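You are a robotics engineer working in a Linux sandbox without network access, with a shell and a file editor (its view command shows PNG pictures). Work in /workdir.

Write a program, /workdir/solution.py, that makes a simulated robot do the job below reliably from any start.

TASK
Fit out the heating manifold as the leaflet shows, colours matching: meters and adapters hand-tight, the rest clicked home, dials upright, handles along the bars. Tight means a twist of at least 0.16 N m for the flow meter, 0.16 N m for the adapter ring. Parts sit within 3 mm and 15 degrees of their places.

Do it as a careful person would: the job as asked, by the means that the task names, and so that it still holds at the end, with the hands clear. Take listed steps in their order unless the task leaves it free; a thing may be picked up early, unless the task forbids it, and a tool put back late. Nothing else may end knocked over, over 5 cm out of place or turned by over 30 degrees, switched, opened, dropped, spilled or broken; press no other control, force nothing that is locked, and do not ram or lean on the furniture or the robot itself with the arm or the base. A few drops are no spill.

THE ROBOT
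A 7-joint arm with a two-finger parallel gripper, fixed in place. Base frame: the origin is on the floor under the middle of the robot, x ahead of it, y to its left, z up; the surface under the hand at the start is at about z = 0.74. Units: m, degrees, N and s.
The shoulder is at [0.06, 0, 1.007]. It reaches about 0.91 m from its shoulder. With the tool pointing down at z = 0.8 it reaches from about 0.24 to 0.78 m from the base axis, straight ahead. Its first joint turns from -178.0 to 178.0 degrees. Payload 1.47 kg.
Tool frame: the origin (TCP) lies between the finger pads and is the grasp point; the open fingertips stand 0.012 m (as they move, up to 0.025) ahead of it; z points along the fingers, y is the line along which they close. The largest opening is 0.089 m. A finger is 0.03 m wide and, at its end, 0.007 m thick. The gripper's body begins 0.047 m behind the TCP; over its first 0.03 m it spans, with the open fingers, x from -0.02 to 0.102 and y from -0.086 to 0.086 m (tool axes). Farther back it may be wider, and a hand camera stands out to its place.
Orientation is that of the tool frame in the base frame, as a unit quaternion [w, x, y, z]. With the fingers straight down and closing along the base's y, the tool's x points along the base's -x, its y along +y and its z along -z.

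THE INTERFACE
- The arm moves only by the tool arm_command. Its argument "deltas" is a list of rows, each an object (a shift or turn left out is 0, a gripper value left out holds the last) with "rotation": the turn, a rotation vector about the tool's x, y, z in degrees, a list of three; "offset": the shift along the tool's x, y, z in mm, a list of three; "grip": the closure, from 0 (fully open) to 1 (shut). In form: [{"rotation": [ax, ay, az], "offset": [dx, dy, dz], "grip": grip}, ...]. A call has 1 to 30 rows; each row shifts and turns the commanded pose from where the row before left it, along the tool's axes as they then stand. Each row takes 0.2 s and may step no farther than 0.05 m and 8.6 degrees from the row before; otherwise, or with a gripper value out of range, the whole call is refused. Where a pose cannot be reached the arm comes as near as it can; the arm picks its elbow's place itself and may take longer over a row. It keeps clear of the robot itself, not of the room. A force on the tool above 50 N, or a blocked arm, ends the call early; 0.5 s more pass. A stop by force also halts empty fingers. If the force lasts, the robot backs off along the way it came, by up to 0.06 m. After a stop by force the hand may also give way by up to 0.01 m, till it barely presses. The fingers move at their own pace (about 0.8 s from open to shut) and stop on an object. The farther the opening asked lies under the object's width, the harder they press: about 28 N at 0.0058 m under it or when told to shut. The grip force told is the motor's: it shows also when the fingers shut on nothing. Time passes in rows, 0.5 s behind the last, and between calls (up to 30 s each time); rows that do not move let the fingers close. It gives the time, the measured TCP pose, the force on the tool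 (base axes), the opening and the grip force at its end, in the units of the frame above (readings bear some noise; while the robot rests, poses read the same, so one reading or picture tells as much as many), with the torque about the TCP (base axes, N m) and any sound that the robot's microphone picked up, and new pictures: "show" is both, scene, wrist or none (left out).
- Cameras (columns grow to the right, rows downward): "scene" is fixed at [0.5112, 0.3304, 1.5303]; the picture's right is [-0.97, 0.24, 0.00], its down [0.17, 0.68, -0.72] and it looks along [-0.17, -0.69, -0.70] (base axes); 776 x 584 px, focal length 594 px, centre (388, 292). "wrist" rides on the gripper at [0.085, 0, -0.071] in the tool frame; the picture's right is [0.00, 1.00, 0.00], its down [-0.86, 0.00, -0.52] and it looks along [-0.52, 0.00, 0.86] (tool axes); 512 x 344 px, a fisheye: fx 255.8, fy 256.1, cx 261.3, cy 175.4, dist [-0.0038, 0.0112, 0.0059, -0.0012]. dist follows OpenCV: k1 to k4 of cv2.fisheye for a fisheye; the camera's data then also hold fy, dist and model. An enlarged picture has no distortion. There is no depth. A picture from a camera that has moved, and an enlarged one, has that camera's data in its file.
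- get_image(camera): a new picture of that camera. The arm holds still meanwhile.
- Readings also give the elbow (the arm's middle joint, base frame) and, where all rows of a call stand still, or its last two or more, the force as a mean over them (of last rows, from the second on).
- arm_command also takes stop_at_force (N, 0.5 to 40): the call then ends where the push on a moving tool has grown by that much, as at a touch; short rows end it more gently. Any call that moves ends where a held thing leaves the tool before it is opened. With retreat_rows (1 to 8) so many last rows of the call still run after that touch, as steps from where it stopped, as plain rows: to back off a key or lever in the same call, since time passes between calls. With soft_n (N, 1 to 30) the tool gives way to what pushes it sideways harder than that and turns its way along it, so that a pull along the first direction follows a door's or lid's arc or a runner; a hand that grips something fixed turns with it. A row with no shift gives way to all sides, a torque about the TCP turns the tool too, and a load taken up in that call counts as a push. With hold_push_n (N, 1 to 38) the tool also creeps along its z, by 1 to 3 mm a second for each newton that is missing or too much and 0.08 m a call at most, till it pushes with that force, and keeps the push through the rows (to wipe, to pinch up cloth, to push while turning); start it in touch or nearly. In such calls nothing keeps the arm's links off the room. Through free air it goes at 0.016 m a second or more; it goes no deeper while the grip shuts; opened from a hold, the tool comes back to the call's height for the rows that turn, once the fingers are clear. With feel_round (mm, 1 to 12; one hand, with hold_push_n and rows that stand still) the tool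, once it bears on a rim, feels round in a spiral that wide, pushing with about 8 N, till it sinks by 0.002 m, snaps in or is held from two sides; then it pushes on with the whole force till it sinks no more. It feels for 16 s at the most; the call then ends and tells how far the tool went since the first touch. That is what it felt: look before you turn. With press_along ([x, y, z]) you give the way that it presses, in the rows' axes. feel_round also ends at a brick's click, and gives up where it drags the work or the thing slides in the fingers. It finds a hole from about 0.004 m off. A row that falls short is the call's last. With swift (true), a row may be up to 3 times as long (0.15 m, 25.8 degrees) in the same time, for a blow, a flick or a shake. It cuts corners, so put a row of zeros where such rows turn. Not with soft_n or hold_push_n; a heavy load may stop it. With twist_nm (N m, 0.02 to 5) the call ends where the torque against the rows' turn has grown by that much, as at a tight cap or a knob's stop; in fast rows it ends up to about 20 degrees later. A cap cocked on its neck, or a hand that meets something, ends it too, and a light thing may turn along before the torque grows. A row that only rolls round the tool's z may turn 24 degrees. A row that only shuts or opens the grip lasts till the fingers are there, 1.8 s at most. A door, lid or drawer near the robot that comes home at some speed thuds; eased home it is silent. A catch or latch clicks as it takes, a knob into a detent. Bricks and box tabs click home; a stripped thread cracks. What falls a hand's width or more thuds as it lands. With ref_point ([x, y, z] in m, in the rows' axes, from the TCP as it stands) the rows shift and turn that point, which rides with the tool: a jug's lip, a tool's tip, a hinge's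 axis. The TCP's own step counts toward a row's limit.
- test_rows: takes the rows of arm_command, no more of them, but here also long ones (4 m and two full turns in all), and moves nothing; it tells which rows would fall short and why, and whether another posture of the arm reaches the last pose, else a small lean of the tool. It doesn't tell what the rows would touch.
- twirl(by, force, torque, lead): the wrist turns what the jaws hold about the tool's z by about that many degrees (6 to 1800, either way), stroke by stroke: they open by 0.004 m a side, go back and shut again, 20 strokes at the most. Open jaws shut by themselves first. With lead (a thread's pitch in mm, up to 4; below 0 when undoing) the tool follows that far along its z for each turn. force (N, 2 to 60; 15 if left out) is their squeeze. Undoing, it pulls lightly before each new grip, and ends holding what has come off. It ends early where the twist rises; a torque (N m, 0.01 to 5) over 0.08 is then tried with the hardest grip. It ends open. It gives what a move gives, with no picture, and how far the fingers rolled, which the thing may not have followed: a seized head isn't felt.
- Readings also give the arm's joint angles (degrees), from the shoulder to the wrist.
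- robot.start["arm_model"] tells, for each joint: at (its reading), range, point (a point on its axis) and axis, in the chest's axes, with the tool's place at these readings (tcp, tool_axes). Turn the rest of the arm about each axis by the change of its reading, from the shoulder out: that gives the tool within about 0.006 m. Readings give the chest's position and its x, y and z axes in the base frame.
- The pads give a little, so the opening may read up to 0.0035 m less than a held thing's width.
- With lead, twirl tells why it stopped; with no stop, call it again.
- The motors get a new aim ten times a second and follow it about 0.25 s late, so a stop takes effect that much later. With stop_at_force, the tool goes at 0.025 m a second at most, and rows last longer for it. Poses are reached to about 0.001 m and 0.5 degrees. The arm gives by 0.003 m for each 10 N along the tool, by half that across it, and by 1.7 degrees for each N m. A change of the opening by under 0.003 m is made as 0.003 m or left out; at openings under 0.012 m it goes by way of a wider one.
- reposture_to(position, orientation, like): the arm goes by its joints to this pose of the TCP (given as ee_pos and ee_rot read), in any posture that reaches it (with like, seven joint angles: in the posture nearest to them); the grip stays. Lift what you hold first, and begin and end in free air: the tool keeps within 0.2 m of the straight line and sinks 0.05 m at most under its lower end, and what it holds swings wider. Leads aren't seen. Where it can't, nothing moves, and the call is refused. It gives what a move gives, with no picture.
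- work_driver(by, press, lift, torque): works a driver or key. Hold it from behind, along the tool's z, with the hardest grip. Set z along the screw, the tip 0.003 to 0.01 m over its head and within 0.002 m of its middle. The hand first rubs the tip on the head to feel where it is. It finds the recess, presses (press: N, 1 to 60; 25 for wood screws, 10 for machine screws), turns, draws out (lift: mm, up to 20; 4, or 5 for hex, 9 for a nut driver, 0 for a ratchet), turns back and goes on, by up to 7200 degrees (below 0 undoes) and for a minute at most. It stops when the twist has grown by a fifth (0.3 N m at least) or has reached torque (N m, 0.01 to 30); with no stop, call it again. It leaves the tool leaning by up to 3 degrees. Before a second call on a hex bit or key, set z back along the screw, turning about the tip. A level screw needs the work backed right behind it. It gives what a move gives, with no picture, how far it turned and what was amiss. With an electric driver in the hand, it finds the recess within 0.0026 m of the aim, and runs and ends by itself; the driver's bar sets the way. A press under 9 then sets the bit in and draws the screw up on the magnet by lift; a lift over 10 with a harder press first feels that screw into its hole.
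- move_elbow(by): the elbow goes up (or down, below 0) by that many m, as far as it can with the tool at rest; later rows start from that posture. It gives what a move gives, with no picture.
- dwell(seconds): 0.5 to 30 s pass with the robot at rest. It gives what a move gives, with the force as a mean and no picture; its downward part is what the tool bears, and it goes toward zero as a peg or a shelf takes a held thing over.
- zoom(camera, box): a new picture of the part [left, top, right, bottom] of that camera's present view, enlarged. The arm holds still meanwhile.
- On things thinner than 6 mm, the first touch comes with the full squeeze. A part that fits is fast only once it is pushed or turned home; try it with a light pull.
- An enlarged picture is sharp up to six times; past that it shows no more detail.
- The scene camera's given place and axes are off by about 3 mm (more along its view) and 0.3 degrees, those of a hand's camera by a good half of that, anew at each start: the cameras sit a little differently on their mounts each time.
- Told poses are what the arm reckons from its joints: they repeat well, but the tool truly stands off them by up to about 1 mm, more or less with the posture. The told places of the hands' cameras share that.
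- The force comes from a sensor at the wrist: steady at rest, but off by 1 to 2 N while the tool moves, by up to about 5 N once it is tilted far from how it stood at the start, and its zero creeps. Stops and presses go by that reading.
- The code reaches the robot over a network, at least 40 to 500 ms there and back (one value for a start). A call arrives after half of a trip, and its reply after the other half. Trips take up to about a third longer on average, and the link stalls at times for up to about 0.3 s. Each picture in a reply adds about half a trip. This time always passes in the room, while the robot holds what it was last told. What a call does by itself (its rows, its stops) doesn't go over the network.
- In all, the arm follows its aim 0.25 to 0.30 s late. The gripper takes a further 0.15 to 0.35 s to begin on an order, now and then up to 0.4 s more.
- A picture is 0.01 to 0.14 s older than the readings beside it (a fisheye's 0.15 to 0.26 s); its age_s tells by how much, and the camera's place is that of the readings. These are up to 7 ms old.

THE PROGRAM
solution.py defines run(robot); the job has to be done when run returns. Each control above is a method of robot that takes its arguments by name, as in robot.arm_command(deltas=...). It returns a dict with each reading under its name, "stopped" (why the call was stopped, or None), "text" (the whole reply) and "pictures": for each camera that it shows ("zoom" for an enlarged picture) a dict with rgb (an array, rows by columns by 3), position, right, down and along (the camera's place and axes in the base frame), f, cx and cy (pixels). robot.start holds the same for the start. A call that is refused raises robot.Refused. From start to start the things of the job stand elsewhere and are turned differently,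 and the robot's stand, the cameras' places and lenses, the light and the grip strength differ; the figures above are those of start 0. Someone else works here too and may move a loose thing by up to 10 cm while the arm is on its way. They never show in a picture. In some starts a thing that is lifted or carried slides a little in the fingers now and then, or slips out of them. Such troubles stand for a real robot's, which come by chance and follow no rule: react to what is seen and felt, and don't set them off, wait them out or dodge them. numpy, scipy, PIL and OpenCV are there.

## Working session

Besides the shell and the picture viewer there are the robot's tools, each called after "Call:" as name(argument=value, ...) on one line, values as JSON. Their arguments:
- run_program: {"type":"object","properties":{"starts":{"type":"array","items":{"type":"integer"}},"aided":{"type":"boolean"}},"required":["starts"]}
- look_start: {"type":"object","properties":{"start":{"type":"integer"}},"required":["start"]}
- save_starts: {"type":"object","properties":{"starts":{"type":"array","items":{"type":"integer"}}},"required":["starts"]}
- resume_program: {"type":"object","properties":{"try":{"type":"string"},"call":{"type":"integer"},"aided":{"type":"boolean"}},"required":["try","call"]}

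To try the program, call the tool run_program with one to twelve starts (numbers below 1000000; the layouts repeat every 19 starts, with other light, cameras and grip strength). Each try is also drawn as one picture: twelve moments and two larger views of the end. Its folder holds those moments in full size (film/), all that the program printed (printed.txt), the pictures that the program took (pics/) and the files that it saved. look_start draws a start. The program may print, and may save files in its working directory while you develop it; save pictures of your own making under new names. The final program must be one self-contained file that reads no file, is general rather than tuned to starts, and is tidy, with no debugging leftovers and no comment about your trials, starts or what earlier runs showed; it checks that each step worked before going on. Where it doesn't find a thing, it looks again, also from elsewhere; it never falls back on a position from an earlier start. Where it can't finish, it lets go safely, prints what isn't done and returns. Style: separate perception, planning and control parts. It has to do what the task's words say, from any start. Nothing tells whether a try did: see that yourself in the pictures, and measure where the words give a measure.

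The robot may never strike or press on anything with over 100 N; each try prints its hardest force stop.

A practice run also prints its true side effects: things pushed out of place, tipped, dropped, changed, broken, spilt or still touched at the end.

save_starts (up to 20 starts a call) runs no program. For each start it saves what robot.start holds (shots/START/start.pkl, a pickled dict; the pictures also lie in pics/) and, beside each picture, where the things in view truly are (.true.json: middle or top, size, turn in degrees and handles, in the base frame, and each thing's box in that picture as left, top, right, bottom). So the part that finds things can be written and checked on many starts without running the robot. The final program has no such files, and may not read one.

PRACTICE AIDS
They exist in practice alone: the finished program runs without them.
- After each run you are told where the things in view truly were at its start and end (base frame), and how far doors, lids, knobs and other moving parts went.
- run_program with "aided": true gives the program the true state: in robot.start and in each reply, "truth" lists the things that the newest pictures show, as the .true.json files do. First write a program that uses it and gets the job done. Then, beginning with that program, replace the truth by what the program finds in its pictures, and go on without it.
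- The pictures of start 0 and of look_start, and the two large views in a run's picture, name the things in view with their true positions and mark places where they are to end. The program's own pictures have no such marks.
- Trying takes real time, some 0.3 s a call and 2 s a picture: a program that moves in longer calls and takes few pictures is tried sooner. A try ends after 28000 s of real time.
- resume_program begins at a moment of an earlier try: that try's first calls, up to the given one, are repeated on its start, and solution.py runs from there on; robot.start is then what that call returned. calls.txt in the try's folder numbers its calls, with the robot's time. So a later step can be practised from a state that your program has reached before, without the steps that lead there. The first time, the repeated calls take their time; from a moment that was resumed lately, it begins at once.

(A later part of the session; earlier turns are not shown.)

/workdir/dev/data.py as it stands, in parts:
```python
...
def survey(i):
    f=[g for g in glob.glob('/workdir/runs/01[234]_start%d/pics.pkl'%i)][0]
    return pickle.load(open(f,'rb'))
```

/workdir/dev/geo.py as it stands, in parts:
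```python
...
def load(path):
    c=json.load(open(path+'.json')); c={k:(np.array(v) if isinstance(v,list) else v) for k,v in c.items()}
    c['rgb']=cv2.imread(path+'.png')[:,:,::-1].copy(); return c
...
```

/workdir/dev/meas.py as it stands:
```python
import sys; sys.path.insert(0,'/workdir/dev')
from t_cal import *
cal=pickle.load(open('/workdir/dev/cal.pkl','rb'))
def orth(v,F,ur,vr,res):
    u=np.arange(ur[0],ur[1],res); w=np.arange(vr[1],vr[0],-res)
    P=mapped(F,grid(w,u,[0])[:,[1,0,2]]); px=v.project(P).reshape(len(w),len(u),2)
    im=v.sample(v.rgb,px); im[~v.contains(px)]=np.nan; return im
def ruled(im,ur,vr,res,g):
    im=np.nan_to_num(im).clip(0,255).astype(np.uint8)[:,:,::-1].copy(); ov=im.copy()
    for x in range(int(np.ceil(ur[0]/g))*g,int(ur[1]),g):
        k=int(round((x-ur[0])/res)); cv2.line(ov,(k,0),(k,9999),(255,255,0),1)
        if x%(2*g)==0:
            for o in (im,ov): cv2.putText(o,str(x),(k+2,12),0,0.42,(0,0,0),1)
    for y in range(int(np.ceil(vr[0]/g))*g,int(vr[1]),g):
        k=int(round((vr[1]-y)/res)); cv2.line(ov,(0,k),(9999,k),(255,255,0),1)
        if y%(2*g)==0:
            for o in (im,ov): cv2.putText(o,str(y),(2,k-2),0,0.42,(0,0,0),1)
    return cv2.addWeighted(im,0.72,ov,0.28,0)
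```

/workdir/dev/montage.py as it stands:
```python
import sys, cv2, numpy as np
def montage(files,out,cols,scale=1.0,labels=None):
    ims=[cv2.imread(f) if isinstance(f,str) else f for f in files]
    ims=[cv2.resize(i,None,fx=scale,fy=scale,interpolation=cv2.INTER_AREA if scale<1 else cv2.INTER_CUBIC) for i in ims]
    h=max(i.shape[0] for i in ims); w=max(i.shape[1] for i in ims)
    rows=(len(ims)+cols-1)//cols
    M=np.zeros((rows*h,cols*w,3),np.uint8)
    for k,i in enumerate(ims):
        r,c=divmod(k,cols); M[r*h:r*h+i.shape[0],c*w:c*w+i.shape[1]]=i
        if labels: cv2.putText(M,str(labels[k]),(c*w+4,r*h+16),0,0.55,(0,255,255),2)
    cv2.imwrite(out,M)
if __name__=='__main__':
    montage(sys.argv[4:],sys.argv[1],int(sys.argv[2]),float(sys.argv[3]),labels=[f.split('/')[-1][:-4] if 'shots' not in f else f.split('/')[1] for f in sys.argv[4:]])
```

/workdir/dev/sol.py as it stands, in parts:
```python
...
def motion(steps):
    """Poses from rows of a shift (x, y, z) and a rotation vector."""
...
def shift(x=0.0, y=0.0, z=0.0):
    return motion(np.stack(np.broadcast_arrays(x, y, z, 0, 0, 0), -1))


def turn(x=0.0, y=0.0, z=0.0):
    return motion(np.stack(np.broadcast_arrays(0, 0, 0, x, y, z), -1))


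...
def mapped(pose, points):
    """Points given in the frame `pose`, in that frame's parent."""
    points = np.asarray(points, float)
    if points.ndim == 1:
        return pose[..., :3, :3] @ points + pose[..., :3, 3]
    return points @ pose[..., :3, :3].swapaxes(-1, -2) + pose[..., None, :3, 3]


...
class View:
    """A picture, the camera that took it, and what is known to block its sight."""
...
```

View /workdir/view/m.png

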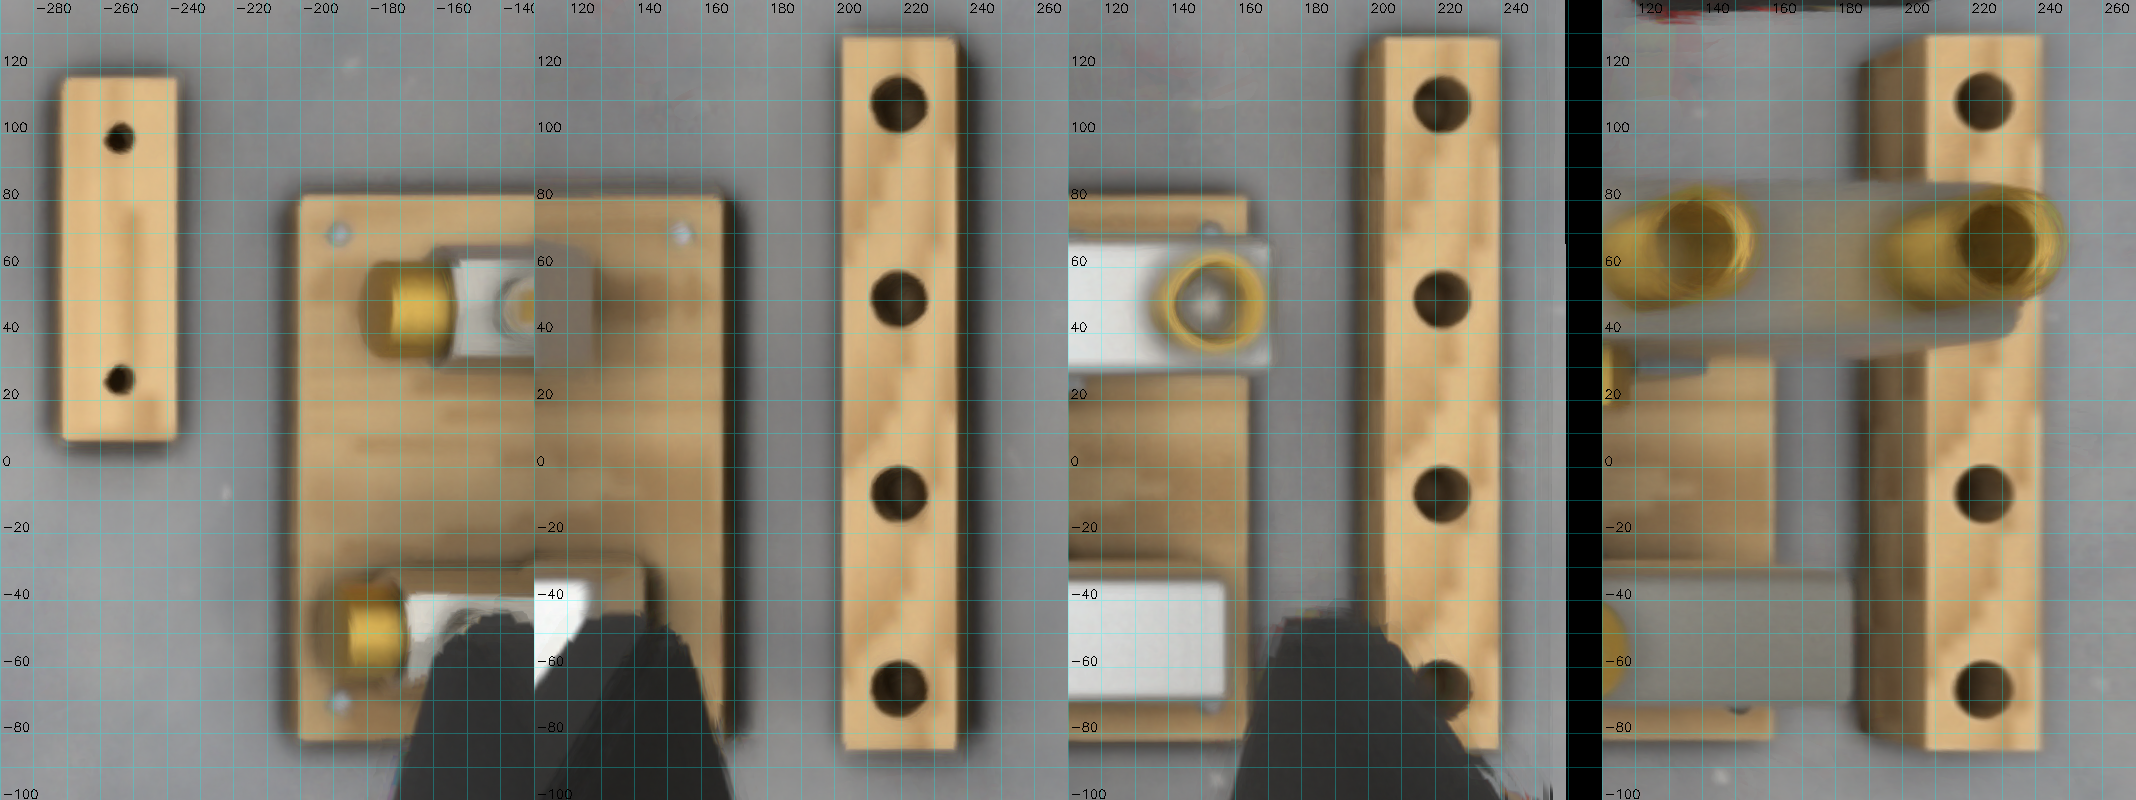

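```bash
cd /workdir; cat > /tmp/a.py <<'E'
import sys; sys.path.insert(0,'/workdir/dev')
from meas import *
import warnings; warnings.simplefilter('ignore')
S={i:survey(i)['pics'] for i in range(19)}
def loc(i,k):
    M,m,g=cal[i]; v=View(S[i][k],m,g)
    return v,M
def med(k,F,ur,vr,res,g):
    L=[]
    for i in range(19):
        v,M=loc(i,k); L.append(orth(v,M@F,ur,vr,res)*150/v.grey)
    return ruled(np.nanmedian(L,0),ur,vr,res,g)
import geo
M=shift(398.07,-440.94,740)@turn(z=-134.92)
def v5(n): return View(geo.load('runs/005_start0/pics/%03d_zoom'%n),motion([0.4,0.06,7.0,0.03,-0.06,-0.03]))
out=[]
for y,z,ns in ((45,100,(25,16,35)),(-45,68,(26,17,35))):
    for n in ns: out.append(ruled(orth(v5(n),M@shift(z=z),(-190,-145),(y-22,y+22),0.1),(-190,-145),(y-22,y+22),0.1,5))
    out.append(ruled(orth(v5(35),M@shift(y=y+4)@turn(x=90),(-190,-145),(z-35,z+9),0.1),(-190,-145),(z-35,z+9),0.1,5))
montage(out,'view/m.png',4)
E
python3 /tmp/a.py; ls runs/004_start0/pics/*.png | tr '\n' ' '; python3 dev/montage.py view/n.png 4 0.9 $(ls runs/004_start0/pics/*zoom.png | sed -n '3,4p;8p;12p')
```

```text
runs/004_start0/pics/000_scene.png runs/004_start0/pics/000_wrist.png runs/004_start0/pics/004_zoom.png runs/004_start0/pics/009_zoom.png runs/004_start0/pics/014_zoom.png runs/004_start0/pics/019_zoom.png runs/004_start0/pics/024_zoom.png runs/004_start0/pics/031_zoom.png runs/004_start0/pics/037_zoom.png runs/004_start0/pics/042_zoom.png runs/004_start0/pics/047_zoom.png runs/004_start0/pics/052_zoom.png runs/004_start0/pics/057_zoom.png runs/004_start0/pics/058_zoom.png runs/004_start0/pics/059_zoom.png runs/004_start0/pics/060_zoom.png runs/004_start0/pics/061_zoom.png 
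```

View /workdir/view/m.png

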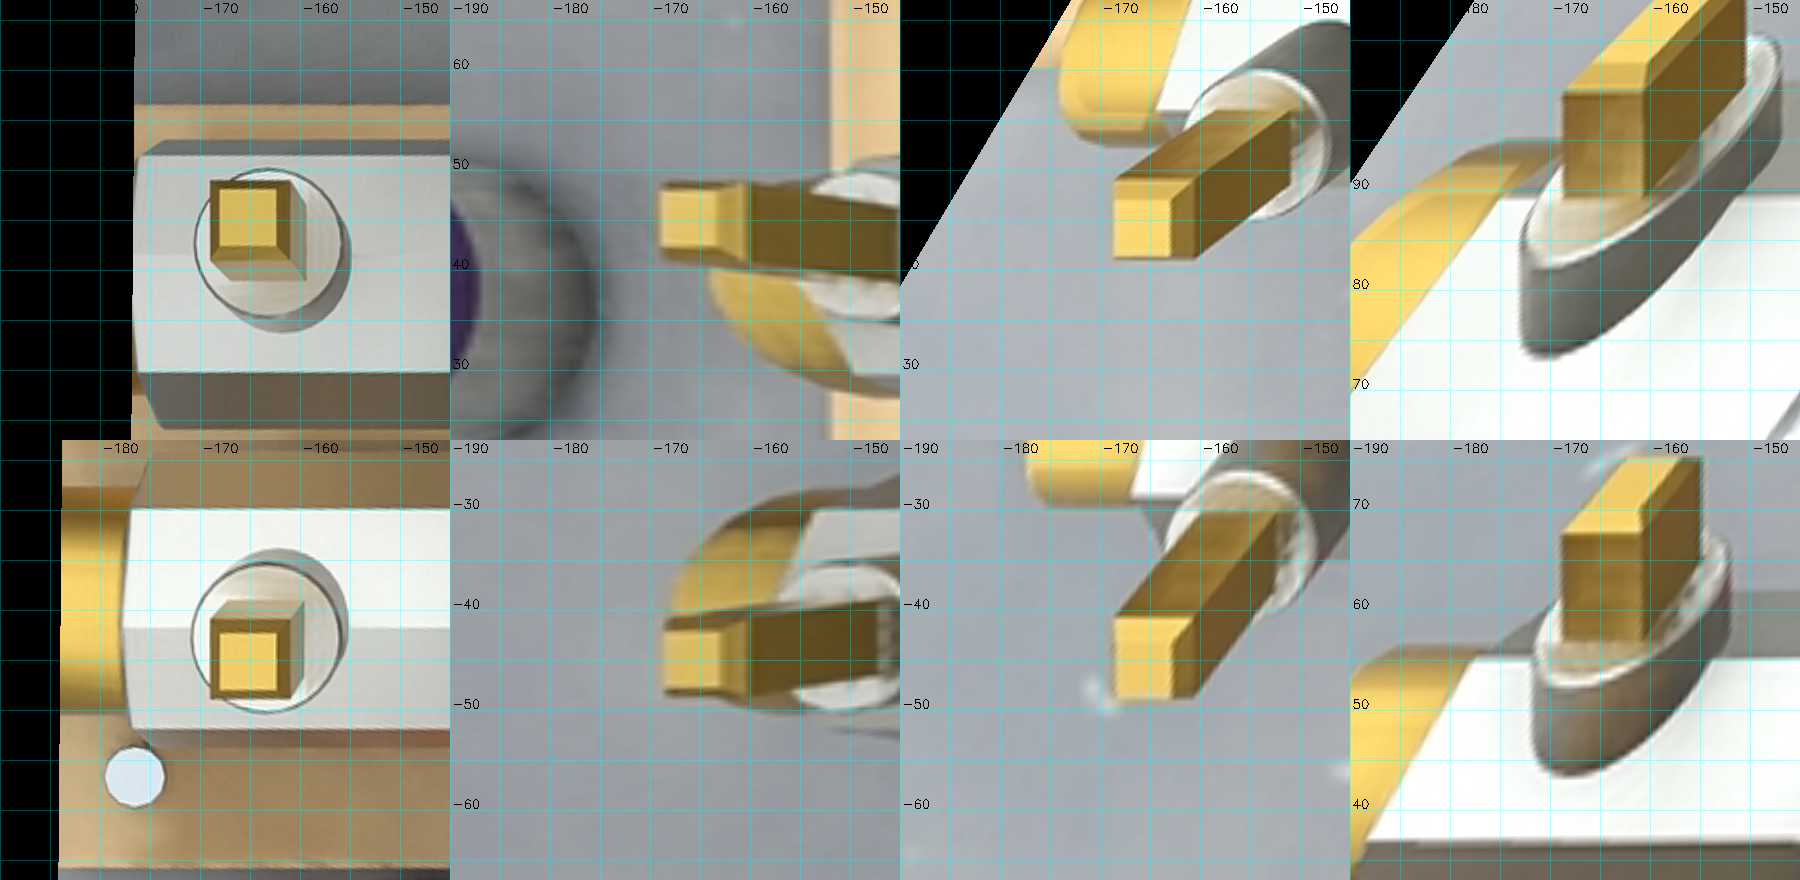

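View /workdir/view/n.png

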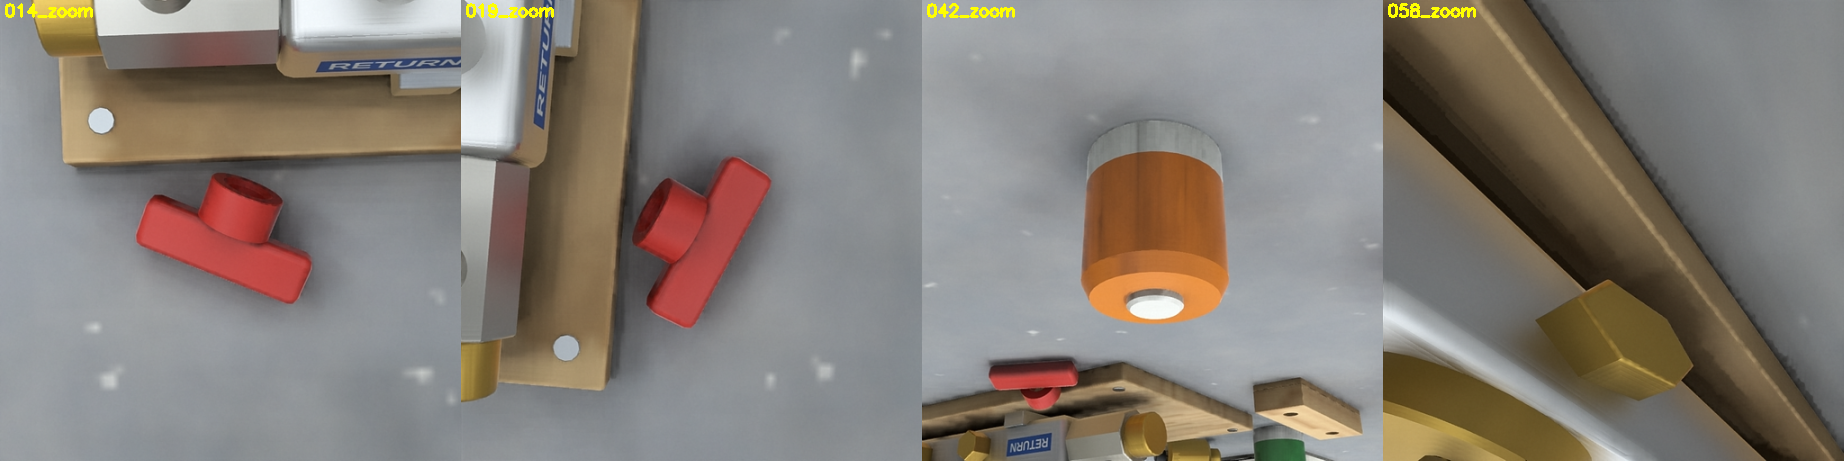

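```bash
cd /workdir; cat > /tmp/a.py <<'E'
import sys; sys.path.insert(0,'/workdir/dev')
from meas import *
i=13; S=survey(i)['pics']; M,m,g=cal[i]
V=[View(S[k],m,g) for k in (4,8,9)]+[View(S[0])]
def plane(x,y,yaw,lean): return M@shift(x,y,0)@turn(z=yaw)@turn(x=lean)
# align the views on the plane by photometric agreement
from scipy.optimize import minimize
def cost(p):
    ims=[cv2.GaussianBlur(np.nan_to_num(orth(v,plane(0,*p),(-130,190),(30,190),1.5).mean(2)/v.grey.mean(),nan=1),(0,0),1.5) for v in V[:3]]
    ok=[~np.isnan(orth(v,plane(0,*p),(-130,190),(30,190),1.5)[...,0]) for v in V[:3]]
    return sum(np.abs(ims[a]-ims[b])[ok[a]&ok[b]].mean() for a,b in ((0,1),(0,2)))
best=min((minimize(cost,[y,0,l],method='Nelder-Mead',options=dict(xatol=0.1,fatol=1e-5,initial_simplex=np.array([y,0,l])+np.r_[[[0,0,0]],np.diag([5,2,3])])) for y in (235,250) for l in (50,58)),key=lambda r:r.fun)
print(best.x,best.fun)
montage([ruled(orth(V[k],plane(0,*best.x),(-240,280),(-30,370),0.8),(-240,280),(-30,370),0.8,20) for k in (1,2,3)],'view/m.png',3)
E
python3 /tmp/a.py
```

```text
[248.98  -0.32  71.15] 0.18832841515541077
```

View /workdir/view/m.png

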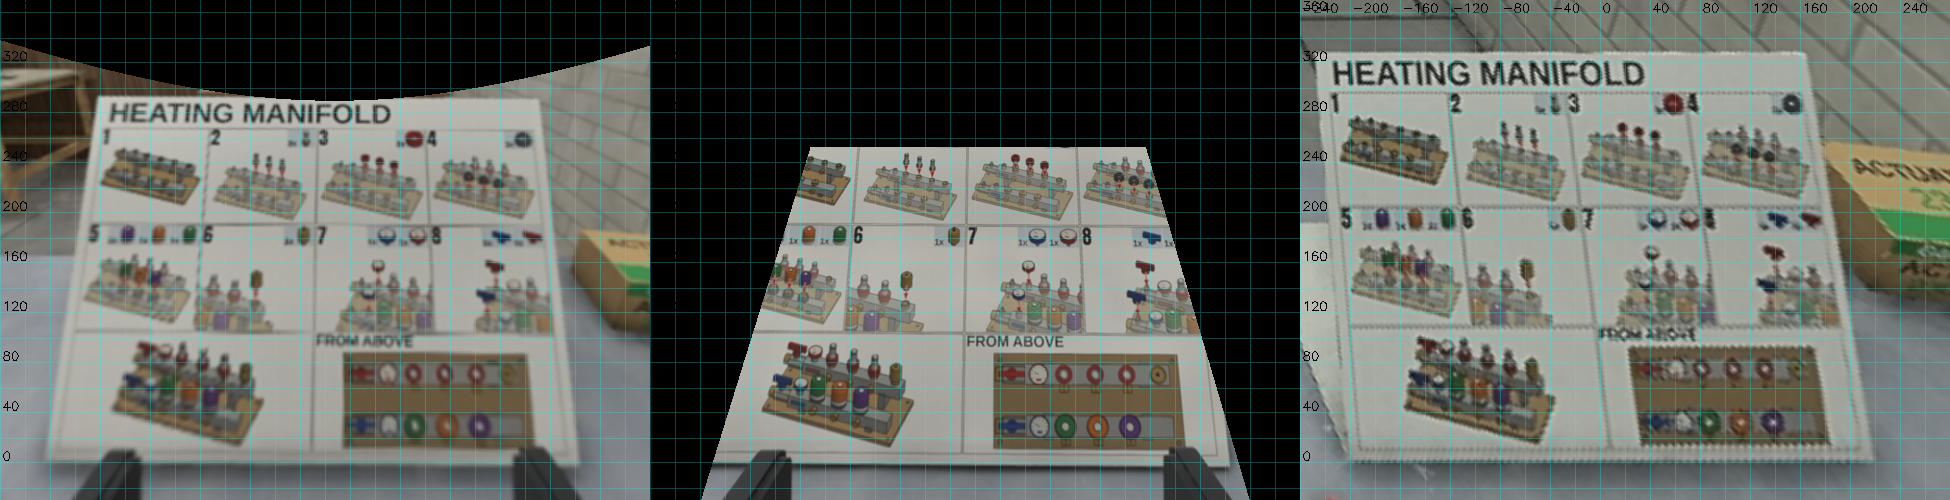

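```bash
cd /workdir; cat > /tmp/a.py <<'E'
import sys; sys.path.insert(0,'/workdir/dev')
from meas import *
i=13; S=survey(i)['pics']; M,m,g=cal[i]
V=[View(S[k],m,g) for k in (4,8,9)]+[View(S[0])]
def plane(x,y,yaw,lean): return M@shift(x,y,0)@turn(z=yaw)@turn(x=lean)
F=plane(0,248.98,-0.32,71.15)
px=np.array([[47,461],[579,465],[538,99],[98,96]]); uv=np.c_[px[:,0]*0.8-240,370-px[:,1]*0.8,np.zeros(4)]
P=mapped(F,uv); e=V[1].eye
for lean in (48,50,52,54,56):
    G=plane(0,248,-0.32,lean); a=mapped(inv(G),e); b=mapped(inv(G),P); q=a+(b-a)*(a[2]/(a[2]-b[:,2:]))
    print(lean,q[:,:2].round().tolist())
montage([ruled(orth(V[k],plane(0,248,-0.4,52),(-240,280),(-30,370),0.8),(-240,280),(-30,370),0.8,20) for k in (0,2,3)],'view/m.png',3)
E
python3 /tmp/a.py
```

```text
48 [[-202.0, 2.0], [222.0, -1.0], [267.0, 334.0], [-253.0, 338.0]]
50 [[-202.0, 2.0], [222.0, -1.0], [259.0, 327.0], [-244.0, 331.0]]
52 [[-202.0, 2.0], [222.0, -1.0], [252.0, 321.0], [-235.0, 325.0]]
54 [[-202.0, 2.0], [222.0, -1.0], [245.0, 316.0], [-226.0, 320.0]]
56 [[-202.0, 2.0], [222.0, -1.0], [238.0, 312.0], [-218.0, 315.0]]
```

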